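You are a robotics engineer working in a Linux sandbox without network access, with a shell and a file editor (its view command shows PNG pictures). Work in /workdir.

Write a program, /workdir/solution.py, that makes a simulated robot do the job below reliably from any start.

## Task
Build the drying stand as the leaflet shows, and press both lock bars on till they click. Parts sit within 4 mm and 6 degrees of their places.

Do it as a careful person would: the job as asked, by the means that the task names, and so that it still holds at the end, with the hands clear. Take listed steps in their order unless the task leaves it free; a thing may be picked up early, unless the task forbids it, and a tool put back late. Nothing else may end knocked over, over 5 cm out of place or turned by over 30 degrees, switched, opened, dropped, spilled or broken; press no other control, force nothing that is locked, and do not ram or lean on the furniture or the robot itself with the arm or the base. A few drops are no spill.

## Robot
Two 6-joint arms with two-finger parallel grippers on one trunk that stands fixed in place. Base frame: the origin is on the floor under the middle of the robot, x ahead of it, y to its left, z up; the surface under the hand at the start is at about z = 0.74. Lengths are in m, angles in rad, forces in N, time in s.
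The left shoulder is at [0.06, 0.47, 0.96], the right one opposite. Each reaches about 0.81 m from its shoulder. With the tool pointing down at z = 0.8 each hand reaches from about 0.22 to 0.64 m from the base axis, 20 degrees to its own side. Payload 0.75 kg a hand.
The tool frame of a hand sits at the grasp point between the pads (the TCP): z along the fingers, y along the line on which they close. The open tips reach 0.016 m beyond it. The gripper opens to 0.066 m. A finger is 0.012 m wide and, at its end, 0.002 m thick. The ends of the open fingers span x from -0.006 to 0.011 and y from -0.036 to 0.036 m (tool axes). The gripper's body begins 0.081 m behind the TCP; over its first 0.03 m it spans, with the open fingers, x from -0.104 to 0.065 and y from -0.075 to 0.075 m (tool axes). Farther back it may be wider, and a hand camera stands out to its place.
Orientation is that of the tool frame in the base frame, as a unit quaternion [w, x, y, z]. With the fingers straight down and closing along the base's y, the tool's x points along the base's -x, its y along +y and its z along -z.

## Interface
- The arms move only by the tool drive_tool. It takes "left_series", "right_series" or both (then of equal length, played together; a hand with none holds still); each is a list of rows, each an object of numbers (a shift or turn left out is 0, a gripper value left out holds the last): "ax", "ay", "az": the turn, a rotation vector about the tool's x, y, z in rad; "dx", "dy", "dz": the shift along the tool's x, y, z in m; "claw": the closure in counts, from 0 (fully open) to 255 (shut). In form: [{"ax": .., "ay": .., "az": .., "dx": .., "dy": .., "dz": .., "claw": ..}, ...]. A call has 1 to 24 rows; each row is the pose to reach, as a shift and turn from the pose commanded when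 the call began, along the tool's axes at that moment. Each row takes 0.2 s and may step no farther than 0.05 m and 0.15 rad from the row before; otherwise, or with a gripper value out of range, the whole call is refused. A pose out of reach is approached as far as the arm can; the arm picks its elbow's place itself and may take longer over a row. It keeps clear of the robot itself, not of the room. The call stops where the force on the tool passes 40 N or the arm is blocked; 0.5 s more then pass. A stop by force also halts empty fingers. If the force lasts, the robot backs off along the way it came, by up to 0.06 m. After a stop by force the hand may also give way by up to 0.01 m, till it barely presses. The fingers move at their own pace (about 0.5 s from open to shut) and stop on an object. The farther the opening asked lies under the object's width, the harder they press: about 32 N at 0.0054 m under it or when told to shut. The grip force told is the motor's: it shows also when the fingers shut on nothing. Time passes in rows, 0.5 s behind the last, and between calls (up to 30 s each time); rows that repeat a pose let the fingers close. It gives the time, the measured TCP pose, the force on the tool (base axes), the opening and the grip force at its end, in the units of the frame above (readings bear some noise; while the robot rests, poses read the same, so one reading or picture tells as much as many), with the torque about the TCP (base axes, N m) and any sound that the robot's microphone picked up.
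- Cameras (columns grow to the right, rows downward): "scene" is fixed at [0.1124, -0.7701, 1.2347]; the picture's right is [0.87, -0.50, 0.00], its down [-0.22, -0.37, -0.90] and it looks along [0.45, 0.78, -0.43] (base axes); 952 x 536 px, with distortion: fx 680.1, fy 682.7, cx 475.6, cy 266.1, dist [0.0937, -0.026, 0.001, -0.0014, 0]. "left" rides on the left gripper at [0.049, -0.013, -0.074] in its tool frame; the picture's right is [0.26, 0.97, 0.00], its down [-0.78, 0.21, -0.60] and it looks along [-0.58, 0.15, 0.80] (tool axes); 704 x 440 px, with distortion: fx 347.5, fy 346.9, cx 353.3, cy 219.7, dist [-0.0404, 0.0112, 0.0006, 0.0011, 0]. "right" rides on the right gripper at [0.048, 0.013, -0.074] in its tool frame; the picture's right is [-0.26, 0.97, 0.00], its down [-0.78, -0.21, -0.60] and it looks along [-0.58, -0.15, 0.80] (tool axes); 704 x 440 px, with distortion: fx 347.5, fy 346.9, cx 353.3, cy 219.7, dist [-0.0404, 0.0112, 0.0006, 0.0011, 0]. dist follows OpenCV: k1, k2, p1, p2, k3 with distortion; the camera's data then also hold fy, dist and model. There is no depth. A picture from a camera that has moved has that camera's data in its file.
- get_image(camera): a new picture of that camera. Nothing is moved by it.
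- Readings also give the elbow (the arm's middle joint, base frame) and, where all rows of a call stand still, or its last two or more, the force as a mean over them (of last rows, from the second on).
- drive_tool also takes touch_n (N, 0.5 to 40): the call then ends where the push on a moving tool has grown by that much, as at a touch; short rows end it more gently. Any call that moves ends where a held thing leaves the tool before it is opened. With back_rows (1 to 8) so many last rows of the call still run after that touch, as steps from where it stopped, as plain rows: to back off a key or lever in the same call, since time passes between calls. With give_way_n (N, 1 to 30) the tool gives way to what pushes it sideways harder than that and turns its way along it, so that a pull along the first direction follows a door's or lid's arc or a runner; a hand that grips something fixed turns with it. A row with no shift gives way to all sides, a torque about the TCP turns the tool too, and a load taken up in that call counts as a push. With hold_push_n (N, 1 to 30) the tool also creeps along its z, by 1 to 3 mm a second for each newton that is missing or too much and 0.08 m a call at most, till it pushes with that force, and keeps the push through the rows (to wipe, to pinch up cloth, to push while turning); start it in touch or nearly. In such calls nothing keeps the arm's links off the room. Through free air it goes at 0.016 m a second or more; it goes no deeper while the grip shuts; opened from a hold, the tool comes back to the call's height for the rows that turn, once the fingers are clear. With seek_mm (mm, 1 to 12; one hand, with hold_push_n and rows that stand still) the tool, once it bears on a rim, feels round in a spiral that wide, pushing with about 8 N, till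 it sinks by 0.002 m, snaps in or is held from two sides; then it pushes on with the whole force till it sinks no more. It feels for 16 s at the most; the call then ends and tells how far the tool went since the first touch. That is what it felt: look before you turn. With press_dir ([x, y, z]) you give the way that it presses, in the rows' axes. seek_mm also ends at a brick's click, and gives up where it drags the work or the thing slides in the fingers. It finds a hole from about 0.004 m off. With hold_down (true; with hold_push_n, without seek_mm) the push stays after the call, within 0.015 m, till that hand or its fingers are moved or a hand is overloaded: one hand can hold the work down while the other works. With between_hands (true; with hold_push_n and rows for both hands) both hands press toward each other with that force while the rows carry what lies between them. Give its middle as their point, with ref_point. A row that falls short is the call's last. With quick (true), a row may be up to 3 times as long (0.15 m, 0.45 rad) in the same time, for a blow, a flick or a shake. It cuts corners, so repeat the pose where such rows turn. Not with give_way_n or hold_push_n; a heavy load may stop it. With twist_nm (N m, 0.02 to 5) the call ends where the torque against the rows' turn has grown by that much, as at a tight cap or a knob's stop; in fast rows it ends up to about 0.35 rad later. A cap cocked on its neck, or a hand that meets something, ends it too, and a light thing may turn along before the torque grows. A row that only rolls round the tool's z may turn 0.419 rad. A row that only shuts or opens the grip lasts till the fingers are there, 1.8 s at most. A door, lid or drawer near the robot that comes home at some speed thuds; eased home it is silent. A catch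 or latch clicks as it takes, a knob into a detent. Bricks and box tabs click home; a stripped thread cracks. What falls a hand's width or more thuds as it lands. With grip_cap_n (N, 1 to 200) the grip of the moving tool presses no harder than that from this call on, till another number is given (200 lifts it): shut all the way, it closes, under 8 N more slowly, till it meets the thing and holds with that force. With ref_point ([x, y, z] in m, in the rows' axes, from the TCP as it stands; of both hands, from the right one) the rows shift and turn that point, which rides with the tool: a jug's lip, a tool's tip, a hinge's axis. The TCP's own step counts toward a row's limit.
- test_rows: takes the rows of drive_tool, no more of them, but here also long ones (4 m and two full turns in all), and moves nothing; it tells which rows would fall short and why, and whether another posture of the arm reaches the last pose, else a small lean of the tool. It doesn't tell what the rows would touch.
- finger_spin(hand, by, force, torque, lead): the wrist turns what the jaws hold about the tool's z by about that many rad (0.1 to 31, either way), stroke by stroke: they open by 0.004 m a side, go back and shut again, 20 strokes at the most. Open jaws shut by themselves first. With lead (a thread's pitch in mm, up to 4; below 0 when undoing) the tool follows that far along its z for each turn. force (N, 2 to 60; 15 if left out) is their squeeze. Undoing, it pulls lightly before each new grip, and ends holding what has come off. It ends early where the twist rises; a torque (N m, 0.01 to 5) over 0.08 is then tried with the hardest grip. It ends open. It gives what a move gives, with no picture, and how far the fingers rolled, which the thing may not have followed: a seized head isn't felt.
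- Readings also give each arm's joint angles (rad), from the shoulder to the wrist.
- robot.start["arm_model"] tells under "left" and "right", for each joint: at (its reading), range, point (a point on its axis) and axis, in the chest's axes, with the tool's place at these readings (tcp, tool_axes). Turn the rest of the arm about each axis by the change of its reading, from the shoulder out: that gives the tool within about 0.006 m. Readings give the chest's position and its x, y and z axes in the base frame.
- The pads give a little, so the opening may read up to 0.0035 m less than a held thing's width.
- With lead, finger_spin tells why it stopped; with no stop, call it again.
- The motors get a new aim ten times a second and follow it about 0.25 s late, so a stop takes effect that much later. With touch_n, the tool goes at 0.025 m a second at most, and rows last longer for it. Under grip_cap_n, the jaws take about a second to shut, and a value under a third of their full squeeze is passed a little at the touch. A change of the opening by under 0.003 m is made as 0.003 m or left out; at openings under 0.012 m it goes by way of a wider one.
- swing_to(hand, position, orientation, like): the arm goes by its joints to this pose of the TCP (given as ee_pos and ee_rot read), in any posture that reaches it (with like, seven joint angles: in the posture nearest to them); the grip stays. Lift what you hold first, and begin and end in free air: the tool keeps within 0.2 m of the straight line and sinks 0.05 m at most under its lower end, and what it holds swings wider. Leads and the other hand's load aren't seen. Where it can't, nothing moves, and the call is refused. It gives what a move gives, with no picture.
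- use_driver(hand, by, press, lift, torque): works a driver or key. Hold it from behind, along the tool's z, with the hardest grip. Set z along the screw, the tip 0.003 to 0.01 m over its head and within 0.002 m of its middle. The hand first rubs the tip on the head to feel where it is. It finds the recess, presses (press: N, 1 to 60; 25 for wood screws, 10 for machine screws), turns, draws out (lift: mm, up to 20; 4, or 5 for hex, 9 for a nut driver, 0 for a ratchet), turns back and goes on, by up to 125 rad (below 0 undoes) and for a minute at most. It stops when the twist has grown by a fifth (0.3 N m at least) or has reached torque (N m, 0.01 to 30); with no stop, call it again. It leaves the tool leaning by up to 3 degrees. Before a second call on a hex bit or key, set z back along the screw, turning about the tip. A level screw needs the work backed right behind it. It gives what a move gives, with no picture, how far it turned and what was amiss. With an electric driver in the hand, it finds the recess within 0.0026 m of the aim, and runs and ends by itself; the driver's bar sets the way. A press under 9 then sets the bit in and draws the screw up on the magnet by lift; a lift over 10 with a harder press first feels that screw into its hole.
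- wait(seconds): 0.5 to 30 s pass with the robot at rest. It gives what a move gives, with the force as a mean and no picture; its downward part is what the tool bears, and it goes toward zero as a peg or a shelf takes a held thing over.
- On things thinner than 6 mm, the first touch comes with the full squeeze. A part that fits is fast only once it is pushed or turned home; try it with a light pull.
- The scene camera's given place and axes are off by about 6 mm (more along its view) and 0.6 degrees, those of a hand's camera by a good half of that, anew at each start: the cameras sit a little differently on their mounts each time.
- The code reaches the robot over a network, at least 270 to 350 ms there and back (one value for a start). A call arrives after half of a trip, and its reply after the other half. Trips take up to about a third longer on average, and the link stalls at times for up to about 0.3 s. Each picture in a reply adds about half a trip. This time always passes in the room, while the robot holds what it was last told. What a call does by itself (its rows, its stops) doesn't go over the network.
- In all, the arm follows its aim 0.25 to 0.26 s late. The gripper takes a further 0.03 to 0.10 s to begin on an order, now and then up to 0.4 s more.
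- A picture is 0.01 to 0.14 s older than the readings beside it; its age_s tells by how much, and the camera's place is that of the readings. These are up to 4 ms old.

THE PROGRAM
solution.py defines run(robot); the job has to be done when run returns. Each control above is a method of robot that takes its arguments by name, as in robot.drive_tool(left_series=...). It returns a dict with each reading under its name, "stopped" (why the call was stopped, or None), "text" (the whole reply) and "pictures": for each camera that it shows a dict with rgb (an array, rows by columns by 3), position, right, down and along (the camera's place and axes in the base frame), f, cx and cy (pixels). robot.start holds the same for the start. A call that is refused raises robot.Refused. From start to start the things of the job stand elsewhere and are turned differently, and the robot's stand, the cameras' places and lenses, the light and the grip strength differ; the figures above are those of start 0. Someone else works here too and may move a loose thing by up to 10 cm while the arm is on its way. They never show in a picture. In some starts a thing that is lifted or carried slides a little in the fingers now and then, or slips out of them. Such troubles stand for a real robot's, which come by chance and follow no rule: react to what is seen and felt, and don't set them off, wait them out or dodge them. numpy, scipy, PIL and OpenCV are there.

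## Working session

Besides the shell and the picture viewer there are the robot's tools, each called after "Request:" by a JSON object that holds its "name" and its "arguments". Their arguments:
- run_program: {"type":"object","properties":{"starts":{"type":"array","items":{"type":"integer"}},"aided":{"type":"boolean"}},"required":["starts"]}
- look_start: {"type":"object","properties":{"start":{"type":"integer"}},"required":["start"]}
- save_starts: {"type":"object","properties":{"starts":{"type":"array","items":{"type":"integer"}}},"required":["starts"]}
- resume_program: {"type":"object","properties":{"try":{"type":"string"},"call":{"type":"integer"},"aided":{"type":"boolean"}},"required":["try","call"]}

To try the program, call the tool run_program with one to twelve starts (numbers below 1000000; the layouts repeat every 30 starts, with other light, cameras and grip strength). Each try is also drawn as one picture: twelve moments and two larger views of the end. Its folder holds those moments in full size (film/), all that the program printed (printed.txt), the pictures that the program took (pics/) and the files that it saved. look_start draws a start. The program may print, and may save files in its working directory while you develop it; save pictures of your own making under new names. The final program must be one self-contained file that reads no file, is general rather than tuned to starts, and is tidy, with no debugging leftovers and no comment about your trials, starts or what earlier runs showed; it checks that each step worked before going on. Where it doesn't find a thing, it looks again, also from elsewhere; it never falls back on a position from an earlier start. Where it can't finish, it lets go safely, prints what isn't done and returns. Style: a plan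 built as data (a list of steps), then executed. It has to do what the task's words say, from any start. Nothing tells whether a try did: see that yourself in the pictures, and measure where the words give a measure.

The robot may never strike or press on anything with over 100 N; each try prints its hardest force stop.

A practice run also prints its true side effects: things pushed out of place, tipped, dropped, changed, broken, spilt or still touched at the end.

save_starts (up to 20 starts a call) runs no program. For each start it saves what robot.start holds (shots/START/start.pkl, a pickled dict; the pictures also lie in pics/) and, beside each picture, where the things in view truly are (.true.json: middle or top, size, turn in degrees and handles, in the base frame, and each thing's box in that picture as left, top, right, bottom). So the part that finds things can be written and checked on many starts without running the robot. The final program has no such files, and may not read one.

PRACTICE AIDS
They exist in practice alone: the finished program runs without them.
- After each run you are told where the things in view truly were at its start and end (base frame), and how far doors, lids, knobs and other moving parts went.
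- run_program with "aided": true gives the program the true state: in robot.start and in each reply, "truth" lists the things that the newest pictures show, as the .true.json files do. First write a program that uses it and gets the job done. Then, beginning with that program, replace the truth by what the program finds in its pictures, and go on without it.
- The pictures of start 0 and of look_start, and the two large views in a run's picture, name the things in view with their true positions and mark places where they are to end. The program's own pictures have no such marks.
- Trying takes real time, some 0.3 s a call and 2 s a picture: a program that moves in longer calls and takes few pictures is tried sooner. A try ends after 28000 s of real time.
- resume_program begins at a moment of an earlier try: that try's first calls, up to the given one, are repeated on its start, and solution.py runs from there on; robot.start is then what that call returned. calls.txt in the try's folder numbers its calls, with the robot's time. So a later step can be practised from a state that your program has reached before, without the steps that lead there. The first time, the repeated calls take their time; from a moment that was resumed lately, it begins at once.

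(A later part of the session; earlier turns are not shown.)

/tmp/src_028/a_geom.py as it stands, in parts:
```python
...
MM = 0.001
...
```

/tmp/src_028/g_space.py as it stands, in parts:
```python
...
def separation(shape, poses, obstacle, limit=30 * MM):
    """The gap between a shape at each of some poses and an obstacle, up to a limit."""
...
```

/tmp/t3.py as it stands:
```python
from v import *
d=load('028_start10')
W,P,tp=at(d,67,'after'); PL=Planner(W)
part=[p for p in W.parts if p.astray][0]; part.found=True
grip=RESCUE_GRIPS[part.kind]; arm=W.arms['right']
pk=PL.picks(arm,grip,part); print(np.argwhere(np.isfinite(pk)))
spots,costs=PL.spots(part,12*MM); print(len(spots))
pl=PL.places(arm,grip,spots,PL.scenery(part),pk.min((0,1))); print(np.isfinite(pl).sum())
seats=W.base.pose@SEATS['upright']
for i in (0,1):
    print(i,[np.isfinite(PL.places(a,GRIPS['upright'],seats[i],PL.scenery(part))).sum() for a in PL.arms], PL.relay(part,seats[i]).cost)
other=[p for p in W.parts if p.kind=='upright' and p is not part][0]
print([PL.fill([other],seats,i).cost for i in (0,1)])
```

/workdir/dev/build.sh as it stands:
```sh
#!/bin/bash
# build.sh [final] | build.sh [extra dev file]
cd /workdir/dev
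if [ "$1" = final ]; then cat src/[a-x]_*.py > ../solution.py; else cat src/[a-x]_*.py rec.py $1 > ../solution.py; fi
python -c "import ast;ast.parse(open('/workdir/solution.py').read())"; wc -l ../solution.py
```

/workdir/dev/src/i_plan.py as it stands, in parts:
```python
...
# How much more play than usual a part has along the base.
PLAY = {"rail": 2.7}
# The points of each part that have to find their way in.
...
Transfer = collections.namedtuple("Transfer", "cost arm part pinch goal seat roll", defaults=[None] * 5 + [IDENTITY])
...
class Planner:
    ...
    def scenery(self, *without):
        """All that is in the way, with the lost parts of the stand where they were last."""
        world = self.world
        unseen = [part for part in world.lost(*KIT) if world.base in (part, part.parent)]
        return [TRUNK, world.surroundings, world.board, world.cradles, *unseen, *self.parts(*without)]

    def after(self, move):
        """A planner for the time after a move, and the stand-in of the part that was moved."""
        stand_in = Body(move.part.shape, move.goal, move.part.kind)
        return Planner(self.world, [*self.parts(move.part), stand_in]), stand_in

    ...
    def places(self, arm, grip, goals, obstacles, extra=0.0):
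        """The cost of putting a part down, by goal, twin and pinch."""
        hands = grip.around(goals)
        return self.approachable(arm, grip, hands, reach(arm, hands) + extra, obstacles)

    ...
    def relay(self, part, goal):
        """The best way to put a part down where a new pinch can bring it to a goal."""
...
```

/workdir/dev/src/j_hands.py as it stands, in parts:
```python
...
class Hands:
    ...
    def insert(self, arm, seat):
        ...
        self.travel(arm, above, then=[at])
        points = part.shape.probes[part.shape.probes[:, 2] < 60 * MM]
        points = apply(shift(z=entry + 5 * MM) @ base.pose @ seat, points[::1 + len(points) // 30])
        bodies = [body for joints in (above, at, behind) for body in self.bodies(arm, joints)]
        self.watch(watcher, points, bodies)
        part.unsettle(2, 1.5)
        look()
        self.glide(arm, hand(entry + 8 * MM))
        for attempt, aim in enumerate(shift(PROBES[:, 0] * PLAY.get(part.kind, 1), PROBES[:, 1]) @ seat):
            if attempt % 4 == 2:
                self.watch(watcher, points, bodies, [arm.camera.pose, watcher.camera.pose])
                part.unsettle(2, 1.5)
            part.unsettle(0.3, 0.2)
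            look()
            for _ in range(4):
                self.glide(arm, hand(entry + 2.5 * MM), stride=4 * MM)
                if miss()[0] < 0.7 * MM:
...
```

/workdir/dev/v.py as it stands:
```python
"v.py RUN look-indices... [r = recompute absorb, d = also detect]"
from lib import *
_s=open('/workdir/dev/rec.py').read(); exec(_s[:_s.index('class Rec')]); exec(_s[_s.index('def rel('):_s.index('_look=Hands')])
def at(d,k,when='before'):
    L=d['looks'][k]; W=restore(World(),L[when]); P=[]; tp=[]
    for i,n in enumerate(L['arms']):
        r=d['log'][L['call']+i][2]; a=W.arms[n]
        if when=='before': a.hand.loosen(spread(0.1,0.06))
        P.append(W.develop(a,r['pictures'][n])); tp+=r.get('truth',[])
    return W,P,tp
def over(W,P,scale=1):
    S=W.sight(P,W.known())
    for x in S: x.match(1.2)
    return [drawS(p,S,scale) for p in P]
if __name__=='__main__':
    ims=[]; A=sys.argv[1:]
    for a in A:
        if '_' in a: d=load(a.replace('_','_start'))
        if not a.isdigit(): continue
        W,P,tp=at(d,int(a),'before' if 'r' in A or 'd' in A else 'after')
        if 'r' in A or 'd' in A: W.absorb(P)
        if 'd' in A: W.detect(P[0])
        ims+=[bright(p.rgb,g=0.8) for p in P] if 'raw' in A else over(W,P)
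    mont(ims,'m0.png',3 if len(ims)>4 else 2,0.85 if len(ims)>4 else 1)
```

```bash
cd /workdir/dev && cat >> /tmp/t3.py <<'E'
for room in (8,5,3):
    spots,costs=PL.spots(part,room*MM); pl=PL.places(arm,grip,spots,PL.scenery(part),pk.min((0,1))); print(room,len(spots),np.isfinite(pl).sum())
P2,st=PL.after(Transfer(0,arm,other,None,seats[1]))
print(separation(part.shape,seats,part))
spots,costs=P2.spots(part,12*MM); print(len(spots), P2.relay(part,seats[0]).cost)
P2,st=PL.after(Transfer(0,arm,other,None,seats[0])); print(P2.relay(part,seats[1]).cost)
E
python - < /tmp/t3.py | tail -6
```

```text
8 8 0
5 11 0
3 16 0
[-0.0033  0.03  ]
76 inf
inf
```

```bash
cd /workdir/dev && cat dryall.sh; ./build.sh && timeout 560 ./dryall.sh 2 4 2>&1 | tail
```

```text
#!/bin/bash
cd /workdir/dev; echo "$@" | tr ' ' '\n' | xargs -P2 -I{} sh -c 'python dry.py {} > /tmp/dryout{}.txt 2>&1'
for n in "$@"; do grep -v '^Not\|^The' /tmp/dryout$n.txt | cut -c1-190 | uniq | tail -4; done
2670 ../solution.py
  File "/workdir/dev/src/h_rig.py", line 55, in aim_for
    return arm.chain.tool(joints + SOFTNESS * (torque - load) + (PLAY + PLAY_PER_LOAD * np.abs(load)) * lean)
                                                                 ~~~~~^~~~~~~~~~~~~~~~~~~~~~~~~~~~~~
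TypeError: unsupported operand type(s) for +: 'dict' and 'float'
  File "/workdir/dev/src/h_rig.py", line 55, in aim_for
    return arm.chain.tool(joints + SOFTNESS * (torque - load) + (PLAY + PLAY_PER_LOAD * np.abs(load)) * lean)
                                                                 ~~~~~^~~~~~~~~~~~~~~~~~~~~~~~~~~~~~
TypeError: unsupported operand type(s) for +: 'dict' and 'float'
```

```bash
cd /workdir/dev && sed -i 's/^PLAY = {"rail": 2.7}/SLACK = {"rail": 2.7}/' src/i_plan.py && sed -i 's/PLAY\.get/SLACK.get/' src/j_hands.py src/k_job.py && grep -n "SLACK" src/*; ./build.sh && timeout 560 ./dryall.sh 2 4 2>&1 | tail; tail -2 /tmp/dryout2.txt | cut -c1-200
```

```text
src/i_plan.py:67:SLACK = {"rail": 2.7}
src/j_hands.py:308:        for attempt, aim in enumerate(shift(PROBES[:, 0] * SLACK.get(part.kind, 1), PROBES[:, 1]) @ seat):
src/k_job.py:21:            miss = (apply(offset, part.shape.middle / 2) - part.shape.middle / 2) * [1 / SLACK.get(kind, 1), 1, 1]
2670 ../solution.py
2 cpu 31 MB 302 robot 608 (0.483 -0.040 -90) r:tra0.6 r:upr0.6 r:upr2.5 > l:upr0.6 l:rai1.5 l:rai1.0 l:rai0.8 l:rai0.6 l:bar1.1 r:bar0.5 r:bar0.1 l:bar0.4
4 cpu 33 MB 301 robot 589 (0.533 0.060 -90) l:tra1.5 r:upr0.9 r:upr3.0 > l:upr0.9 l:rai1.1 l:rai0.7 l:rai0.5 l:rai0.3 r:bar1.4 l:bar0.5 l:bar0.1 r:bar1.1
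The stand is built, and both lock bars have clicked.
2 cpu 31 MB 302 robot 608 (0.483 -0.040 -90) r:tra0.6 r:upr0.6 r:upr2.5 > l:upr0.6 l:rai1.5 l:rai1.0 l:rai0.8 l:rai0.6 l:bar1.1 r:bar0.5 r:bar0.1 l:bar0.4
```

Request:
{"name": "run_program", "arguments": {"starts": [183,184,185,186,187,188,189,190,191,192,193,194]}}

```text
start 183: the program ran to its end; ended at 747 s after 345 calls; force stops 0; side effects: none; picture: runs/029_start183/film.png
truly, at the start (base frame, m): bamboo stand base middle [0.483, -0.04, 0.758], turned -90.0 degrees; drip tray middle [0.345, -0.044, 0.76], turned -88.0 degrees; stand upright middle [0.326, -0.248, 0.752], turned 2.0 degrees; stand upright middle [0.522, -0.248, 0.752], turned 2.0 degrees; bamboo rail middle [0.403, 0.219, 0.756], turned 0.0 degrees; bamboo rail middle [0.403, 0.185, 0.756], turned 0.0 degrees; bamboo rail middle [0.403, 0.151, 0.756], turned 0.0 degrees; bamboo rail middle [0.403, 0.117, 0.756], turned 0.0 degrees; lock bar middle [0.318, 0.076, 0.753], turned -90.0 degrees; lock bar middle [0.318, -0.156, 0.753], turned -90.0 degrees; stand parts board middle [0.423, -0.04, 0.748], turned -90.0 degrees; yellow t-shirt middle [0.471, 0.4, 0.772], its own corners (two of the hem, then the upper outer ends) [[0.392, 0.395, 0.741], [0.464, 0.404, 0.741], [0.52, 0.301, 0.741], [0.416, 0.476, 0.741]], the middle of its top edge [0.555, 0.377, 0.745], 20% lying open
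truly, at the end (base frame, m): bamboo stand base middle [0.483, -0.04, 0.758], turned -90.0 degrees; drip tray middle [0.483, -0.04, 0.779], turned -90.0 degrees; stand upright middle [0.483, -0.139, 0.834], turned 90.0 degrees; stand upright middle [0.483, 0.061, 0.834], turned -90.0 degrees; bamboo rail middle [0.531, -0.04, 0.9], turned 90.0 degrees; bamboo rail middle [0.435, -0.039, 0.9], turned 90.0 degrees; bamboo rail middle [0.467, -0.039, 0.9], turned -90.0 degrees; bamboo rail middle [0.499, -0.04, 0.9], turned -90.0 degrees; lock bar middle [0.483, 0.061, 0.916], turned -90.0 degrees; lock bar middle [0.483, -0.139, 0.916], turned -90.0 degrees; yellow t-shirt middle [0.471, 0.4, 0.772], its own corners (two of the hem, then the upper outer ends) [[0.392, 0.395, 0.741], [0.464, 0.404, 0.741], [0.52, 0.301, 0.741], [0.416, 0.476, 0.741]], the middle of its top edge [0.555, 0.377, 0.745], 20% lying open
truly, parts that move: blue mailer right front ear turns from 90 (shut) to 0 (open) degrees: -0 at the start, -0 to -0 on the way, -0 at the end; blue mailer right inner wall turns from 90 (shut) to 0 (open) degrees: 0 at the start, 0 to 0 on the way, 0 at the end; blue mailer right outer wall turns from 90 (shut) to 0 (open) degrees: 0 at the start, 0 to 0 on the way, 0 at the end

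start 184: the program ran to its end; ended at 665 s after 326 calls; force stops 0; side effects: none; picture: runs/029_start184/film.png
truly, at the start (base frame, m): bamboo stand base middle [0.533, 0.06, 0.758], turned -90.0 degrees; drip tray middle [0.368, 0.06, 0.76], turned -88.0 degrees; stand upright middle [0.375, -0.148, 0.752], turned 2.0 degrees; stand upright middle [0.571, -0.148, 0.752], turned 2.0 degrees; bamboo rail middle [0.453, 0.319, 0.756], turned 0.0 degrees; bamboo rail middle [0.453, 0.285, 0.756], turned 0.0 degrees; bamboo rail middle [0.453, 0.251, 0.756], turned 0.0 degrees; bamboo rail middle [0.453, 0.217, 0.756], turned 0.0 degrees; lock bar middle [0.368, 0.176, 0.753], turned -90.0 degrees; lock bar middle [0.368, -0.056, 0.753], turned -90.0 degrees; stand parts board middle [0.473, 0.06, 0.748], turned -90.0 degrees; yellow t-shirt middle [0.521, 0.499, 0.772], its own corners (two of the hem, then the upper outer ends) [[0.442, 0.495, 0.741], [0.514, 0.503, 0.741], [0.57, 0.401, 0.741], [0.466, 0.576, 0.741]], the middle of its top edge [0.605, 0.477, 0.745], 20% lying open; blue mailer right front ear middle [0.509, -0.034, 0.541], turned to -0.0 degrees (shut 90.0, open 0.0)
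truly, at the end (base frame, m): bamboo stand base middle [0.533, 0.06, 0.758], turned -90.0 degrees; drip tray middle [0.534, 0.059, 0.779], turned -90.0 degrees; stand upright middle [0.533, -0.04, 0.834], turned 90.0 degrees; stand upright middle [0.532, 0.16, 0.834], turned -90.0 degrees; bamboo rail middle [0.517, 0.06, 0.9], turned 90.0 degrees; bamboo rail middle [0.549, 0.058, 0.9], turned 90.0 degrees; bamboo rail middle [0.485, 0.059, 0.9], turned 90.0 degrees; bamboo rail middle [0.581, 0.058, 0.9], turned -90.0 degrees; lock bar middle [0.532, 0.16, 0.916], turned -90.0 degrees; lock bar middle [0.533, -0.04, 0.916], turned -90.0 degrees; yellow t-shirt middle [0.521, 0.499, 0.772], its own corners (two of the hem, then the upper outer ends) [[0.442, 0.495, 0.741], [0.514, 0.503, 0.741], [0.57, 0.401, 0.741], [0.466, 0.576, 0.741]], the middle of its top edge [0.605, 0.477, 0.745], 20% lying open
truly, parts that move: blue mailer right front ear turns from 90 (shut) to 0 (open) degrees: -0 at the start, -0 to -0 on the way, -0 at the end; blue mailer front wall turns from 90 (shut) to 0 (open) degrees: 0 at the start, 0 to 0 on the way, 0 at the end; blue mailer right outer wall turns from 90 (shut) to 0 (open) degrees: 0 at the start, 0 to 0 on the way, 0 at the end; blue mailer right wall top turns from 90 (shut) to 0 (open) degrees: 0 at the start, 0 to 0 on the way, 0 at the end; blue mailer right inner wall turns from 90 (shut) to 0 (open) degrees: 0 at the start, 0 to 0 on the way, 0 at the end

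start 185: the program ran to its end; ended at 802 s after 366 calls; force stops 0; side effects: none; picture: runs/029_start185/film.png
truly, at the start (base frame, m): bamboo stand base middle [0.591, -0.075, 0.758], turned -10.0 degrees; drip tray middle [0.368, -0.09, 0.76], turned -88.0 degrees; stand upright middle [0.375, -0.298, 0.752], turned 2.0 degrees; stand upright middle [0.571, -0.298, 0.752], turned 2.0 degrees; bamboo rail middle [0.453, 0.169, 0.756], turned 0.0 degrees; bamboo rail middle [0.453, 0.135, 0.756], turned 0.0 degrees; bamboo rail middle [0.453, 0.101, 0.756], turned 0.0 degrees; bamboo rail middle [0.453, 0.067, 0.756], turned 0.0 degrees; lock bar middle [0.368, 0.026, 0.753], turned -90.0 degrees; lock bar middle [0.368, -0.206, 0.753], turned -90.0 degrees; stand parts board middle [0.473, -0.09, 0.748], turned -90.0 degrees; yellow t-shirt middle [0.521, 0.349, 0.772], its own corners (two of the hem, then the upper outer ends) [[0.442, 0.345, 0.741], [0.514, 0.353, 0.741], [0.57, 0.251, 0.741], [0.466, 0.426, 0.741]], the middle of its top edge [0.605, 0.327, 0.745], 20% lying open
truly, at the end (base frame, m): bamboo stand base middle [0.4, -0.087, 0.758], turned 0.0 degrees; drip tray middle [0.4, -0.088, 0.779], turned 179.0 degrees; stand upright middle [0.499, -0.088, 0.834], turned 0.0 degrees; stand upright middle [0.3, -0.087, 0.834], turned 0.0 degrees; bamboo rail middle [0.402, -0.04, 0.9], turned 0.0 degrees; bamboo rail middle [0.4, -0.072, 0.9], turned 0.0 degrees; bamboo rail middle [0.398, -0.104, 0.9], turned 0.0 degrees; bamboo rail middle [0.398, -0.136, 0.9], turned 0.0 degrees; lock bar middle [0.3, -0.087, 0.916], turned 0.0 degrees; lock bar middle [0.499, -0.088, 0.916], turned 179.0 degrees; yellow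 t-shirt middle [0.521, 0.349, 0.772], its own corners (two of the hem, then the upper outer ends) [[0.442, 0.345, 0.741], [0.514, 0.353, 0.741], [0.57, 0.251, 0.741], [0.466, 0.426, 0.741]], the middle of its top edge [0.605, 0.327, 0.745], 20% lying open; stand parts board middle [0.473, -0.09, 0.748], turned -90.0 degrees

start 186: the program ran to its end; ended at 890 s after 386 calls; force stops 0; side effects: none; picture: runs/029_start186/film.png
truly, at the start (base frame, m): bamboo stand base middle [0.545, -0.039, 0.758], turned 177.0 degrees; drip tray middle [0.318, -0.04, 0.76], turned -88.0 degrees; stand upright middle [0.325, -0.248, 0.752], turned 4.0 degrees; stand upright middle [0.521, -0.248, 0.752], turned 4.0 degrees; bamboo rail middle [0.468, 0.261, 0.748], turned -178.0 degrees; bamboo rail middle [0.403, 0.185, 0.756], turned 0.0 degrees; bamboo rail middle [0.403, 0.151, 0.756], turned 0.0 degrees; bamboo rail middle [0.403, 0.117, 0.756], turned 0.0 degrees; lock bar middle [0.538, -0.149, 0.753], turned -96.0 degrees; lock bar middle [0.318, -0.156, 0.753], turned -90.0 degrees; yellow t-shirt middle [0.471, 0.399, 0.772], its own corners (two of the hem, then the upper outer ends) [[0.392, 0.395, 0.741], [0.464, 0.403, 0.741], [0.52, 0.301, 0.741], [0.416, 0.476, 0.741]], the middle of its top edge [0.555, 0.377, 0.745], 20% lying open; stand parts board middle [0.423, -0.04, 0.748], turned -90.0 degrees
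truly, at the end (base frame, m): bamboo stand base middle [0.345, -0.007, 0.758], turned 170.0 degrees; drip tray middle [0.344, -0.007, 0.779], turned 170.0 degrees; stand upright middle [0.443, -0.024, 0.834], turned -10.0 degrees; stand upright middle [0.246, 0.01, 0.834], turned -10.0 degrees; bamboo rail middle [0.34, -0.022, 0.9], turned -10.0 degrees; bamboo rail middle [0.336, -0.054, 0.9], turned 170.0 degrees; bamboo rail middle [0.347, 0.009, 0.9], turned 170.0 degrees; bamboo rail middle [0.352, 0.041, 0.9], turned 170.0 degrees; lock bar middle [0.246, 0.01, 0.916], turned -10.0 degrees; lock bar middle [0.443, -0.023, 0.916], turned 171.0 degrees; yellow t-shirt middle [0.471, 0.399, 0.772], its own corners (two of the hem, then the upper outer ends) [[0.392, 0.395, 0.741], [0.464, 0.403, 0.741], [0.52, 0.301, 0.741], [0.416, 0.476, 0.741]], the middle of its top edge [0.555, 0.377, 0.745], 20% lying open

start 187: the program ran to its end; ended at 767 s after 335 calls; force stops 0; side effects: none; picture: runs/029_start187/film.png
truly, at the start (base frame, m): bamboo stand base middle [0.483, -0.14, 0.758], turned -90.0 degrees; drip tray middle [0.318, -0.14, 0.76], turned -88.0 degrees; stand upright middle [0.326, -0.348, 0.752], turned 2.0 degrees; stand upright middle [0.522, -0.348, 0.752], turned 2.0 degrees; bamboo rail middle [0.403, 0.119, 0.756], turned 0.0 degrees; bamboo rail middle [0.403, 0.085, 0.756], turned 0.0 degrees; bamboo rail middle [0.403, 0.051, 0.756], turned 0.0 degrees; bamboo rail middle [0.403, 0.017, 0.756], turned 0.0 degrees; lock bar middle [0.318, -0.024, 0.753], turned -90.0 degrees; lock bar middle [0.318, -0.256, 0.753], turned -90.0 degrees; stand parts board middle [0.423, -0.14, 0.748], turned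 -90.0 degrees; yellow t-shirt middle [0.471, 0.3, 0.772], its own corners (two of the hem, then the upper outer ends) [[0.392, 0.295, 0.741], [0.464, 0.304, 0.741], [0.52, 0.201, 0.741], [0.416, 0.376, 0.741]], the middle of its top edge [0.555, 0.277, 0.745], 20% lying open
truly, at the end (base frame, m): bamboo stand base middle [0.483, -0.14, 0.758], turned -90.0 degrees; drip tray middle [0.484, -0.14, 0.779], turned 90.0 degrees; stand upright middle [0.483, -0.04, 0.834], turned 90.0 degrees; stand upright middle [0.483, -0.239, 0.834], turned 90.0 degrees; bamboo rail middle [0.435, -0.139, 0.9], turned -90.0 degrees; bamboo rail middle [0.467, -0.138, 0.9], turned 90.0 degrees; bamboo rail middle [0.499, -0.139, 0.9], turned 90.0 degrees; bamboo rail middle [0.531, -0.138, 0.9], turned 90.0 degrees; lock bar middle [0.483, -0.04, 0.916], turned -90.0 degrees; lock bar middle [0.483, -0.239, 0.916], turned -90.0 degrees; yellow t-shirt middle [0.471, 0.3, 0.772], its own corners (two of the hem, then the upper outer ends) [[0.392, 0.295, 0.741], [0.464, 0.304, 0.741], [0.52, 0.201, 0.741], [0.416, 0.376, 0.741]], the middle of its top edge [0.555, 0.277, 0.745], 20% lying open; stand parts board middle [0.423, -0.14, 0.748], turned -90.0 degrees; folded yellow t-shirt middle [0.498, 0.561, 0.771], turned -89.0 degrees
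truly, parts that move: blue mailer right inner wall turns from 90 (shut) to 0 (open) degrees: 0 at the start, 0 to 0 on the way, 0 at the end

start 188: the program ran to its end; ended at 704 s after 328 calls; force stops 0; side effects: none; picture: runs/029_start188/film.png
truly, at the start (base frame, m): bamboo stand base middle [0.483, 0.01, 0.758], turned -90.0 degrees; drip tray middle [0.318, 0.01, 0.76], turned -88.0 degrees; stand upright middle [0.325, -0.198, 0.752], turned 2.0 degrees; stand upright middle [0.521, -0.198, 0.752], turned 2.0 degrees; bamboo rail middle [0.403, 0.269, 0.756], turned 0.0 degrees; bamboo rail middle [0.403, 0.235, 0.756], turned 0.0 degrees; bamboo rail middle [0.403, 0.201, 0.756], turned 0.0 degrees; bamboo rail middle [0.403, 0.167, 0.756], turned 0.0 degrees; lock bar middle [0.318, 0.126, 0.753], turned -90.0 degrees; lock bar middle [0.318, -0.106, 0.753], turned -90.0 degrees; stand parts board middle [0.423, 0.01, 0.748], turned -90.0 degrees; yellow t-shirt middle [0.471, 0.449, 0.772], its own corners (two of the hem, then the upper outer ends) [[0.392, 0.445, 0.741], [0.464, 0.453, 0.741], [0.52, 0.351, 0.741], [0.416, 0.526, 0.741]], the middle of its top edge [0.555, 0.427, 0.745], 20% lying open
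truly, at the end (base frame, m): bamboo stand base middle [0.483, 0.01, 0.758], turned -90.0 degrees; drip tray middle [0.483, 0.011, 0.779], turned -90.0 degrees; stand upright middle [0.483, -0.09, 0.834], turned 90.0 degrees; stand upright middle [0.482, 0.11, 0.835], turned -90.0 degrees; bamboo rail middle [0.531, 0.012, 0.9], turned 90.0 degrees; bamboo rail middle [0.499, 0.011, 0.9], turned 90.0 degrees; bamboo rail middle [0.467, 0.01, 0.9], turned 90.0 degrees; bamboo rail middle [0.435, 0.008, 0.9], turned -90.0 degrees; lock bar middle [0.482, 0.11, 0.916], turned -90.0 degrees; lock bar middle [0.483, -0.09, 0.916], turned -90.0 degrees; yellow t-shirt middle [0.471, 0.449, 0.772], its own corners (two of the hem, then the upper outer ends) [[0.392, 0.445, 0.741], [0.464, 0.453, 0.741], [0.52, 0.351, 0.741], [0.416, 0.526, 0.741]], the middle of its top edge [0.555, 0.427, 0.745], 20% lying open

start 189: the program ran to its end; ended at 748 s after 335 calls; force stops 0; side effects: none; picture: runs/029_start189/film.png
truly, at the start (base frame, m): bamboo stand base middle [0.483, -0.04, 0.758], turned -90.0 degrees; drip tray middle [0.318, -0.04, 0.76], turned -88.0 degrees; stand upright middle [0.325, -0.248, 0.752], turned 2.0 degrees; stand upright middle [0.521, -0.248, 0.752], turned 2.0 degrees; bamboo rail middle [0.403, 0.219, 0.756], turned 0.0 degrees; bamboo rail middle [0.403, 0.185, 0.756], turned 0.0 degrees; bamboo rail middle [0.403, 0.151, 0.756], turned 0.0 degrees; bamboo rail middle [0.403, 0.117, 0.756], turned 0.0 degrees; lock bar middle [0.318, 0.076, 0.753], turned -90.0 degrees; lock bar middle [0.318, -0.156, 0.753], turned -90.0 degrees; stand parts board middle [0.423, -0.04, 0.748], turned -90.0 degrees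; yellow t-shirt middle [0.471, 0.399, 0.772], its own corners (two of the hem, then the upper outer ends) [[0.392, 0.395, 0.741], [0.464, 0.403, 0.741], [0.52, 0.301, 0.741], [0.416, 0.476, 0.741]], the middle of its top edge [0.555, 0.377, 0.745], 20% lying open
truly, at the end (base frame, m): bamboo stand base middle [0.483, -0.04, 0.758], turned -90.0 degrees; drip tray middle [0.483, -0.04, 0.779], turned -90.0 degrees; stand upright middle [0.483, -0.14, 0.834], turned 90.0 degrees; stand upright middle [0.483, 0.06, 0.834], turned -90.0 degrees; bamboo rail middle [0.499, -0.041, 0.9], turned 90.0 degrees; bamboo rail middle [0.435, -0.042, 0.9], turned 90.0 degrees; bamboo rail middle [0.531, -0.039, 0.9], turned -90.0 degrees; bamboo rail middle [0.467, -0.04, 0.9], turned -90.0 degrees; lock bar middle [0.483, 0.06, 0.916], turned -90.0 degrees; lock bar middle [0.483, -0.14, 0.916], turned -90.0 degrees; yellow t-shirt middle [0.471, 0.399, 0.772], its own corners (two of the hem, then the upper outer ends) [[0.392, 0.395, 0.741], [0.464, 0.403, 0.741], [0.52, 0.301, 0.741], [0.416, 0.476, 0.741]], the middle of its top edge [0.555, 0.377, 0.745], 20% lying open

start 190: the program ran to its end; ended at 814 s after 354 calls; force stops 0; side effects: none; picture: runs/029_start190/film.png
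truly, at the start (base frame, m): bamboo stand base middle [0.583, -0.09, 0.758], turned -90.0 degrees; drip tray middle [0.418, -0.09, 0.76], turned -88.0 degrees; stand upright middle [0.426, -0.298, 0.752], turned 2.0 degrees; stand upright middle [0.622, -0.298, 0.752], turned 2.0 degrees; bamboo rail middle [0.477, 0.194, 0.751], turned -176.0 degrees; bamboo rail middle [0.503, 0.135, 0.756], turned 0.0 degrees; bamboo rail middle [0.503, 0.101, 0.756], turned 0.0 degrees; bamboo rail middle [0.503, 0.067, 0.756], turned 0.0 degrees; lock bar middle [0.418, 0.026, 0.753], turned -90.0 degrees; lock bar middle [0.418, -0.206, 0.753], turned -90.0 degrees; stand parts board middle [0.523, -0.09, 0.748], turned -90.0 degrees; yellow t-shirt middle [0.571, 0.35, 0.772], its own corners (two of the hem, then the upper outer ends) [[0.492, 0.345, 0.741], [0.564, 0.354, 0.741], [0.62, 0.251, 0.741], [0.516, 0.426, 0.741]], the middle of its top edge [0.655, 0.327, 0.745], 20% lying open
truly, at the end (base frame, m): bamboo stand base middle [0.54, -0.086, 0.758], turned -110.0 degrees; drip tray middle [0.54, -0.086, 0.779], turned -110.0 degrees; stand upright middle [0.575, 0.008, 0.834], turned 69.0 degrees; stand upright middle [0.505, -0.18, 0.834], turned 69.0 degrees; bamboo rail middle [0.495, -0.069, 0.9], turned 70.0 degrees; bamboo rail middle [0.526, -0.079, 0.9], turned -110.0 degrees; bamboo rail middle [0.556, -0.091, 0.9], turned -110.0 degrees; bamboo rail middle [0.585, -0.103, 0.9], turned 70.0 degrees; lock bar middle [0.575, 0.008, 0.916], turned -111.0 degrees; lock bar middle [0.505, -0.18, 0.916], turned -110.0 degrees; yellow t-shirt middle [0.571, 0.35, 0.772], its own corners (two of the hem, then the upper outer ends) [[0.492, 0.345, 0.741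], [0.564, 0.354, 0.741], [0.62, 0.251, 0.741], [0.516, 0.426, 0.741]], the middle of its top edge [0.655, 0.327, 0.745], 20% lying open
truly, parts that move: blue mailer front wall turns from 90 (shut) to 0 (open) degrees: 0 at the start, 0 to 0 on the way, 0 at the end; blue mailer right back ear turns from 90 (shut) to 0 (open) degrees: 0 at the start, 0 to 0 on the way, 0 at the end

start 191: the program ran to its end; ended at 712 s after 338 calls; force stops 0; side effects: none; picture: runs/029_start191/film.png
truly, at the start (base frame, m): bamboo stand base middle [0.533, 0.06, 0.758], turned -90.0 degrees; drip tray middle [0.362, 0.079, 0.76], turned 8.0 degrees; stand upright middle [0.375, -0.148, 0.752], turned 2.0 degrees; stand upright middle [0.571, -0.148, 0.752], turned 2.0 degrees; bamboo rail middle [0.453, 0.319, 0.756], turned 0.0 degrees; bamboo rail middle [0.453, 0.285, 0.756], turned 0.0 degrees; bamboo rail middle [0.453, 0.251, 0.756], turned 0.0 degrees; bamboo rail middle [0.453, 0.217, 0.756], turned 0.0 degrees; lock bar middle [0.368, 0.176, 0.753], turned -90.0 degrees; lock bar middle [0.368, -0.056, 0.753], turned -90.0 degrees; yellow t-shirt middle [0.521, 0.499, 0.772], its own corners (two of the hem, then the upper outer ends) [[0.442, 0.495, 0.741], [0.514, 0.503, 0.741], [0.57, 0.401, 0.741], [0.466, 0.576, 0.741]], the middle of its top edge [0.605, 0.477, 0.745], 20% lying open; stand parts board middle [0.473, 0.06, 0.748], turned -90.0 degrees
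truly, at the end (base frame, m): bamboo stand base middle [0.533, 0.06, 0.758], turned -90.0 degrees; drip tray middle [0.534, 0.059, 0.779], turned -90.0 degrees; stand upright middle [0.532, -0.04, 0.834], turned 90.0 degrees; stand upright middle [0.533, 0.159, 0.834], turned -90.0 degrees; bamboo rail middle [0.517, 0.058, 0.9], turned 90.0 degrees; bamboo rail middle [0.549, 0.059, 0.9], turned 90.0 degrees; bamboo rail middle [0.485, 0.058, 0.9], turned 90.0 degrees; bamboo rail middle [0.581, 0.058, 0.9], turned -90.0 degrees; lock bar middle [0.533, 0.159, 0.916], turned -90.0 degrees; lock bar middle [0.532, -0.04, 0.916], turned -91.0 degrees; yellow t-shirt middle [0.521, 0.499, 0.772], its own corners (two of the hem, then the upper outer ends) [[0.442, 0.495, 0.741], [0.514, 0.503, 0.741], [0.57, 0.401, 0.741], [0.466, 0.576, 0.741]], the middle of its top edge [0.605, 0.477, 0.745], 20% lying open

start 192: the program ran to its end; ended at 896 s after 378 calls; force stops 0; side effects: none; picture: runs/029_start192/film.png
truly, at the start (base frame, m): bamboo stand base middle [0.583, -0.09, 0.758], turned -90.0 degrees; drip tray middle [0.418, -0.09, 0.76], turned -88.0 degrees; stand upright middle [0.425, -0.298, 0.752], turned 2.0 degrees; stand upright middle [0.621, -0.298, 0.752], turned 2.0 degrees; bamboo rail middle [0.532, 0.218, 0.748], turned 5.0 degrees; bamboo rail middle [0.503, 0.135, 0.756], turned 0.0 degrees; bamboo rail middle [0.503, 0.101, 0.756], turned 0.0 degrees; bamboo rail middle [0.503, 0.067, 0.756], turned 0.0 degrees; lock bar middle [0.418, 0.026, 0.753], turned -90.0 degrees; lock bar middle [0.418, -0.206, 0.753], turned -90.0 degrees; stand parts board middle [0.523, -0.09, 0.748], turned -90.0 degrees
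truly, at the end (base frame, m): bamboo stand base middle [0.539, -0.087, 0.758], turned -111.0 degrees; drip tray middle [0.538, -0.088, 0.779], turned -111.0 degrees; stand upright middle [0.574, 0.007, 0.834], turned 69.0 degrees; stand upright middle [0.504, -0.181, 0.834], turned 69.0 degrees; bamboo rail middle [0.494, -0.07, 0.9], turned -111.0 degrees; bamboo rail middle [0.524, -0.082, 0.9], turned -111.0 degrees; bamboo rail middle [0.554, -0.092, 0.9], turned -111.0 degrees; bamboo rail middle [0.584, -0.104, 0.9], turned 69.0 degrees; lock bar middle [0.574, 0.007, 0.916], turned -111.0 degrees; lock bar middle [0.504, -0.181, 0.916], turned -111.0 degrees; yellow t-shirt middle [0.571, 0.349, 0.772], its own corners (two of the hem, then the upper outer ends) [[0.492, 0.345, 0.741], [0.564, 0.353, 0.741], [0.62, 0.251, 0.741], [0.516, 0.426, 0.741]], the middle of its top edge [0.655, 0.327, 0.745], 20% lying open

start 193: the program ran to its end; ended at 949 s after 411 calls; force stops 0; side effects: none; picture: runs/029_start193/film.png
truly, at the start (base frame, m): bamboo stand base middle [0.598, 0.069, 0.758], turned -8.0 degrees; drip tray middle [0.368, 0.06, 0.76], turned -88.0 degrees; stand upright middle [0.376, -0.148, 0.752], turned 2.0 degrees; stand upright middle [0.572, -0.148, 0.752], turned 2.0 degrees; bamboo rail middle [0.453, 0.319, 0.756], turned 0.0 degrees; bamboo rail middle [0.453, 0.285, 0.756], turned 0.0 degrees; bamboo rail middle [0.453, 0.251, 0.756], turned 0.0 degrees; bamboo rail middle [0.453, 0.217, 0.756], turned 0.0 degrees; lock bar middle [0.368, 0.176, 0.753], turned -90.0 degrees; lock bar middle [0.368, -0.056, 0.753], turned -90.0 degrees; stand parts board middle [0.473, 0.06, 0.748], turned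 -90.0 degrees; yellow t-shirt middle [0.521, 0.5, 0.772], its own corners (two of the hem, then the upper outer ends) [[0.442, 0.495, 0.741], [0.514, 0.504, 0.741], [0.57, 0.401, 0.741], [0.466, 0.576, 0.741]], the middle of its top edge [0.605, 0.477, 0.745], 20% lying open
truly, at the end (base frame, m): bamboo stand base middle [0.476, 0.092, 0.758], turned 14.0 degrees; drip tray middle [0.475, 0.093, 0.779], turned 14.0 degrees; stand upright middle [0.573, 0.117, 0.834], turned 14.0 degrees; stand upright middle [0.379, 0.067, 0.834], turned 15.0 degrees; bamboo rail middle [0.481, 0.077, 0.9], turned -166.0 degrees; bamboo rail middle [0.488, 0.046, 0.9], turned -166.0 degrees; bamboo rail middle [0.472, 0.107, 0.9], turned -166.0 degrees; bamboo rail middle [0.465, 0.139, 0.9], turned 14.0 degrees; lock bar middle [0.573, 0.117, 0.916], turned -166.0 degrees; lock bar middle [0.379, 0.067, 0.916], turned 14.0 degrees; yellow t-shirt middle [0.521, 0.5, 0.772], its own corners (two of the hem, then the upper outer ends) [[0.442, 0.495, 0.741], [0.514, 0.504, 0.741], [0.57, 0.401, 0.741], [0.466, 0.576, 0.741]], the middle of its top edge [0.605, 0.477, 0.745], 20% lying open

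start 194: the program ran to its end; ended at 851 s after 370 calls; force stops 0; side effects: none; picture: runs/029_start194/film.png
truly, at the start (base frame, m): bamboo stand base middle [0.486, -0.09, 0.758], turned -90.0 degrees; drip tray middle [0.321, -0.089, 0.76], turned -88.0 degrees; stand upright middle [0.328, -0.297, 0.752], turned 2.0 degrees; stand upright middle [0.524, -0.298, 0.752], turned 2.0 degrees; bamboo rail middle [0.407, 0.169, 0.756], turned 0.0 degrees; bamboo rail middle [0.407, 0.135, 0.756], turned 0.0 degrees; bamboo rail middle [0.407, 0.101, 0.756], turned 0.0 degrees; bamboo rail middle [0.407, 0.067, 0.756], turned 0.0 degrees; lock bar middle [0.322, 0.027, 0.753], turned -90.0 degrees; lock bar middle [0.321, -0.205, 0.753], turned -90.0 degrees; stand parts board middle [0.426, -0.09, 0.748], turned -90.0 degrees; yellow t-shirt middle [0.471, 0.35, 0.772], its own corners (two of the hem, then the upper outer ends) [[0.392, 0.345, 0.741], [0.464, 0.354, 0.741], [0.52, 0.251, 0.741], [0.416, 0.426, 0.741]], the middle of its top edge [0.555, 0.327, 0.745], 20% lying open
truly, at the end (base frame, m): bamboo stand base middle [0.486, -0.09, 0.758], turned -90.0 degrees; drip tray middle [0.486, -0.09, 0.779], turned 90.0 degrees; stand upright middle [0.487, 0.01, 0.834], turned 89.0 degrees; stand upright middle [0.486, -0.19, 0.834], turned 90.0 degrees; bamboo rail middle [0.47, -0.09, 0.9], turned -90.0 degrees; bamboo rail middle [0.438, -0.09, 0.9], turned -90.0 degrees; bamboo rail middle [0.502, -0.09, 0.9], turned -90.0 degrees; bamboo rail middle [0.534, -0.09, 0.9], turned 90.0 degrees; lock bar middle [0.486, -0.19, 0.916], turned -90.0 degrees; lock bar middle [0.487, 0.01, 0.916], turned -91.0 degrees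; yellow t-shirt middle [0.471, 0.35, 0.772], its own corners (two of the hem, then the upper outer ends) [[0.392, 0.345, 0.741], [0.464, 0.354, 0.741], [0.52, 0.251, 0.741], [0.416, 0.426, 0.741]], the middle of its top edge [0.555, 0.327, 0.745], 20% lying open; stand parts board middle [0.426, -0.089, 0.748], turned -90.0 degrees
```

```bash
cd /workdir/dev; cp -r src /tmp/src_029; for s in $(seq 183 194); do echo "$s clicks=$(grep -c 'SOUND.*click' ../runs/029_start$s/events.txt) other=$(grep SOUND ../runs/029_start$s/events.txt | grep -vc click) $(grep -v '^ *$' ../runs/029_start$s/printed.txt | cut -c1-110 | tr '\n' '|')"; done
```

```text
183 clicks=0 other=2 The stand is built, and both lock bars have clicked.|
184 clicks=0 other=2 The stand is built, and both lock bars have clicked.|
185 clicks=0 other=2 The stand is built, and both lock bars have clicked.|
186 clicks=0 other=2 set lock bar 2 on its pegs: the bar is not between the fingers|The stand is built, and both lock bars have clicked.|
187 clicks=0 other=2 The stand is built, and both lock bars have clicked.|
188 clicks=0 other=2 The stand is built, and both lock bars have clicked.|
189 clicks=0 other=2 The stand is built, and both lock bars have clicked.|
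190 clicks=0 other=2 The stand is built, and both lock bars have clicked.|
191 clicks=0 other=2 The stand is built, and both lock bars have clicked.|
192 clicks=0 other=2 The stand is built, and both lock bars have clicked.|
193 clicks=0 other=2 The stand is built, and both lock bars have clicked.|
194 clicks=0 other=2 The stand is built, and both lock bars have clicked.|
```

```bash
cd /workdir/dev && grep -h SOUND ../runs/029_start18[36]/events.txt; grep -n "clicked" src/h_rig.py; ./rep.sh 029 2>&1 | tail -30 | cut -c1-200
```

```text
c305 L64 t664 SOUND snap
c333 L70 t716 SOUND snap
c320 L67 t722 SOUND snap
c375 L80 t858 SOUND snap
29:        self.clicked = False
34:        self.clicked |= any(sound in str(reply.get("heard")) for sound in ("snap", "click"))
== 183 10 grasps 0 slides 2 snaps 0 thuds The stand is built c345 L73 t747
== 184 10 grasps 0 slides 2 snaps 0 thuds The stand is built c326 L70 t665
== 185 12 grasps 0 slides 2 snaps 0 thuds The stand is built c366 L81 t802
== 186 13 grasps 0 slides 2 snaps 0 thuds The stand is built c386 L83 t889
      1 set lock bar 2 on its pegs: the bar is not between the fingers
== 187 9 grasps 0 slides 2 snaps 0 thuds The stand is built c335 L67 t767
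== 188 10 grasps 0 slides 2 snaps 0 thuds The stand is built c328 L70 t704
== 189 10 grasps 0 slides 2 snaps 0 thuds The stand is built c335 L72 t748
== 190 12 grasps 0 slides 2 snaps 0 thuds The stand is built c354 L76 t814
== 191 10 grasps 0 slides 2 snaps 0 thuds The stand is built c338 L72 t712
== 192 12 grasps 0 slides 2 snaps 0 thuds The stand is built c378 L78 t896
== 193 14 grasps 1 slides 2 snaps 0 thuds The stand is built c411 L85 t948
== 194 11 grasps 1 slides 2 snaps 0 thuds The stand is built c370 L76 t851
```

View /workdir/runs/029_start186/film.png

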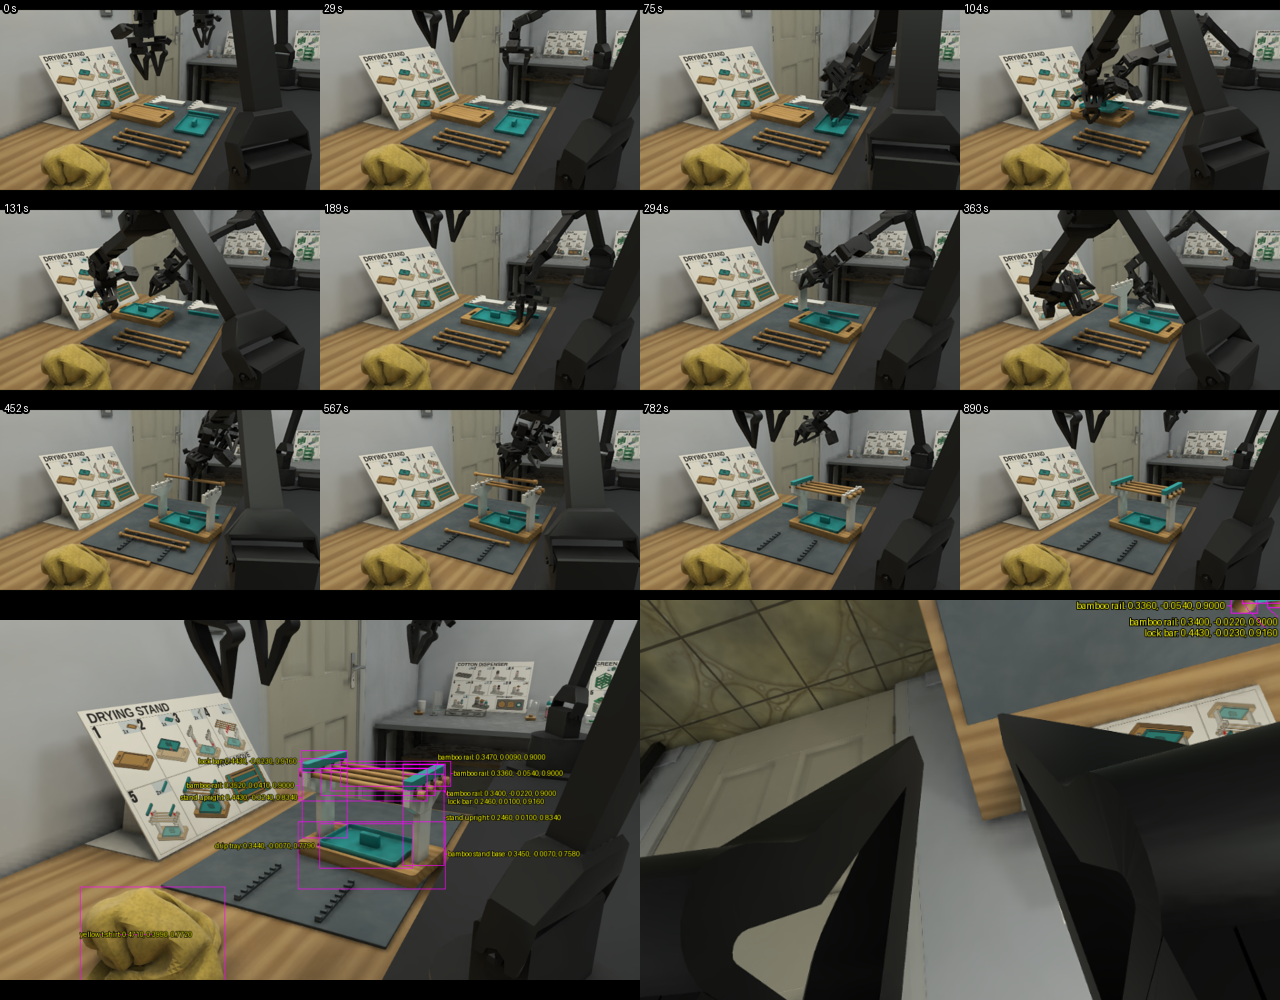

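```bash
cd /workdir/dev && cat build.sh; cat src/a_geom.py src/h_rig.py
```

```text
#!/bin/bash
# build.sh [final] | build.sh [extra dev file]
cd /workdir/dev
if [ "$1" = final ]; then cat src/[a-x]_*.py > ../solution.py; else cat src/[a-x]_*.py rec.py $1 > ../solution.py; fi
python -c "import ast;ast.parse(open('/workdir/solution.py').read())"; wc -l ../solution.py
"""Builds the drying stand: tray, two uprights, four rails, two lock bars.

The poses of the parts, the cameras and the arms' reading errors are kept in
one Kalman filter that is fed by matching the parts' outlines to pictures.
The job is a list of steps (PLAN, at the end); each step is looked at before
it is done and checked afterwards.
"""
import collections
import copy
import itertools

import cv2
import numpy as np
from scipy.spatial import ConvexHull
from scipy.spatial.distance import cdist
from scipy.spatial.transform import Rotation

cv2.setNumThreads(1)

MM = 0.001
DEG = np.pi / 180
TABLE_Z = 0.74
UP = np.array([0.0, 0.0, 1.0])
IDENTITY = np.eye(4)


# --------------------------------------------------------------------------
# Poses (4 x 4 matrices, or stacks of them) and twists (shift, turn)
# --------------------------------------------------------------------------

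def shift(x=0.0, y=0.0, z=0.0):
    pose = np.zeros(np.broadcast(x, y, z).shape + (4, 4)) + IDENTITY
    pose[..., 0, 3], pose[..., 1, 3], pose[..., 2, 3] = x, y, z
    return pose


def turn(axis, angle):
    i, j = {"x": (1, 2), "y": (2, 0), "z": (0, 1)}[axis]
    pose = np.zeros(np.shape(angle) + (4, 4)) + IDENTITY
    pose[..., i, i] = pose[..., j, j] = np.cos(angle)
    pose[..., j, i] = np.sin(angle)
    pose[..., i, j] = -pose[..., j, i]
    return pose


def invert(pose):
    inverse = pose.copy()
    inverse[..., :3, :3] = pose[..., :3, :3].swapaxes(-1, -2)
    inverse[..., :3, 3:] = -inverse[..., :3, :3] @ pose[..., :3, 3:]
    return inverse


def products(*factors):
    """All products of one pose from each factor, as one stack of poses."""
    poses = IDENTITY[None]
    for factor in factors:
        poses = (poses[:, None] @ np.reshape(factor, (-1, 4, 4))).reshape(-1, 4, 4)
    return poses


def batches(array, size=10000):
    return np.array_split(array, 1 + len(array) // size)


def degrees(*values):
    return np.radians(np.hstack(values))


def from_twist(twist):
    pose = shift(*twist[:3])
    pose[:3, :3] = cv2.Rodrigues(np.array(twist[3:], float))[0]
    return pose


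def to_twist(pose):
    return np.r_[pose[:3, 3], cv2.Rodrigues(pose[:3, :3].copy())[0].ravel()]


def apply(pose, points):
    if pose.ndim > 2:
        rows = pose[..., :3, :].reshape(-1, 4)
        return (rows[:, :3] @ np.transpose(points) + rows[:, 3:]).reshape(*pose.shape[:-2], 3, len(points)).swapaxes(-1, -2)
    return np.asarray(points, float) @ pose[:3, :3].T + pose[:3, 3]


def adjoint(pose):
    """Maps a twist in the pose's own axes to one about the world's origin."""
    out = np.zeros((6, 6))
    out[:3, :3] = out[3:, 3:] = pose[:3, :3]
    out[:3, 3:] = np.cross(pose[:3, 3], pose[:3, :3].T).T
    return out


def between(start, end, share):
    return start @ from_twist(share * to_twist(invert(start) @ end))


def apart(one, other):
    """Distance and angle between two poses."""
    twist = to_twist(invert(one) @ other)
    return np.linalg.norm(twist[:3]), np.linalg.norm(twist[3:])


def heading(pose, axis=0):
    return np.arctan2(pose[1, axis], pose[0, axis])


def wrap(angle):
    return (angle + np.pi) % (2 * np.pi) - np.pi


def unit(vectors):
    return vectors / (np.linalg.norm(vectors, axis=-1, keepdims=True) + 1e-12)


def dot(one, other):
    return (one * other).sum(-1)


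def step(value):
    return 0.5 + 0.5 * np.tanh(0.5 * value)


def spread(shifts, turns):
    """Covariance of a twist from its deviations in mm and degrees."""
    return np.diag(np.r_[np.ones(3) * shifts * MM, np.ones(3) * turns * DEG] ** 2)


def own_axes(pose, covariance):
    """A twist's covariance, given along the world's axes, along the pose's."""
    both = np.kron(np.eye(2), pose[:3, :3])
    return both.T @ covariance @ both


# --------------------------------------------------------------------------
# Driving the robot
# --------------------------------------------------------------------------

# How far a joint gives per N m, and how far its friction lets it trail its aim.
SOFTNESS = np.array([0.0014, 0.0014, 0.00105, 0.005, 0.005, 0.01])
PLAY = np.array([0.0023, 0.0033, 0.007, 0.003, 0.003, 0.003])
PLAY_PER_LOAD = np.array([0, 0.00083, 0, 0, 0, 0])
ROWS_PER_CALL = 24


class Trouble(Exception):
    """A step did not go as it should; it may be tried again."""


def quaternion(pose):
    x, y, z, w = Rotation.from_matrix(pose[:3, :3]).as_quat()
    return [float(value) for value in (w, x, y, z)]


class Rig:
    """The robot's controls, in terms of the world's true poses."""

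    def __init__(self, robot, world):
        self.robot, self.world = robot, world
        self.aims = {}
        self.leads = {arm: np.zeros(3) for arm in world.arms.values()}
        self.reply = None
        self.clicked = False
        self.take(robot.start)

    def take(self, reply):
        self.reply = reply
        self.clicked |= any(sound in str(reply.get("heard")) for sound in ("snap", "click"))
        for name, arm in self.world.arms.items():
            joints = np.delete(np.array(reply[name + "_joint angles"], float), 2)
            slopes = arm.chain.jacobian(joints)[:3]
            miss = reply[name + "_ee_pos"] - arm.chain.tool(joints)[:3, 3]
            arm.set_joints(joints + slopes.T @ np.linalg.solve(slopes @ slopes.T + 0.02 * np.eye(3), miss))
            arm.set_gap(reply[name + "_finger_gap"])

    def force(self, arm):
        return np.array(self.reply[arm.name + "_force"])

    def photograph(self, arm):
        arm.hand.loosen(spread(0.1, 0.06))
        return self.world.develop(arm, self.robot.get_image(camera=arm.name)["pictures"][arm.name])

    @staticmethod
    def aim_for(arm, joints, lean=0.0, push=np.zeros(3)):
        """The pose to command so that the soft joints come to rest at these angles."""
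        load = arm.chain.load(joints)
        torque = arm.chain.jacobian(joints)[:3].T @ push
        lean = np.clip(lean + torque / 0.3, -1, 1)
        return arm.chain.tool(joints + SOFTNESS * (torque - load) + (PLAY + PLAY_PER_LOAD * np.abs(load)) * lean)

    def anchor(self, arm):
        """Makes the commanded pose known exactly, by swinging to where the arm is."""
        aim = self.aim_for(arm, arm.joints)
        try:
            self.take(self.robot.swing_to(hand=arm.name, position=aim[:3, 3].tolist(), orientation=quaternion(aim),
                                          like=np.insert(arm.joints, 2, 0).tolist()))
            self.aims[arm] = aim
        except self.robot.Refused:
            self.aims.setdefault(arm, aim)

    def send(self, arm, aims, gap=None, **options):
        """Commands poses, one a row. Gives the reason if the robot stopped."""
        poses = [self.aims[arm]]
        for aim in aims:
            distance, angle = apart(poses[-1], aim)
            count = int(max(distance / 0.045, angle / 0.125)) + 1
            poses += [between(poses[-1], aim, share) for share in np.arange(1, count + 1) / count]
        claw = {} if gap is None else {"claw": int(round(255 * (1 - np.clip(gap / WIDEST_GAP, 0, 1))))}
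        for first in range(1, len(poses), ROWS_PER_CALL):
            batch, into = poses[first:first + ROWS_PER_CALL], invert(self.aims[arm])
            rows = [dict(zip(("dx", "dy", "dz", "ax", "ay", "az"), to_twist(into @ pose).tolist()), **claw) for pose in batch]
            self.take(self.robot.drive_tool(**{arm.name + "_series": rows}, **options))
            self.aims[arm] = batch[-1]
            reason = self.reply["stopped"] or ("short of its aim" if "out of reach" in self.reply["text"] else None)
            if reason:
                self.aims[arm] = arm.chain.tool(arm.joints)
                self.anchor(arm)
                return reason
        return None

    def follow(self, arm, path, gap=None, push=np.zeros(3)):
        """Moves along joint angles, leading each joint by its friction. It ends
        pushing with the given force or, without one, with the joints at ease."""
        aims, lean = [], np.zeros(6)
        for previous, joints in zip([arm.joints, *path], path):
            lean = np.clip(lean + (joints - previous) / 0.001, -1, 1)
            aims.append(self.aim_for(arm, joints, lean))
        return self.send(arm, aims + [aims[-1], self.aim_for(arm, path[-1], 0.0, push)], gap)

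    def glide(self, arm, pose, stride=8 * MM, gap=None, push=np.zeros(3)):
        """Moves the hand straight to a pose, aiming beyond it by what the arm has lately fallen short."""
        start, aim = arm.hand.pose, shift(*self.leads[arm]) @ pose
        distance, angle = apart(start, aim)
        count = int(max(distance / stride, angle / 0.06)) + 1
        path, _ = arm.solve(np.array([between(start, aim, share) for share in np.arange(1, count + 1) / count]))
        stop = self.follow(arm, np.unwrap([arm.joints, *path], axis=0)[1:], gap, push)
        miss = (pose - arm.hand.pose)[:3, 3]
        if not push.any() and np.linalg.norm(miss) < 4 * MM:
            self.leads[arm] = 0.95 * self.leads[arm] + 0.25 * miss
        return stop

    def grip(self, arm, gap):
        """Opens or shuts the fingers, and waits till they stand."""
        for _ in range(3):
            self.send(arm, [self.aims[arm]] * 2, gap)
            if abs(arm.gap - gap) < 2 * MM or (gap < arm.gap and self.reply[arm.name + "_finger_force"] > 15):
                break
```

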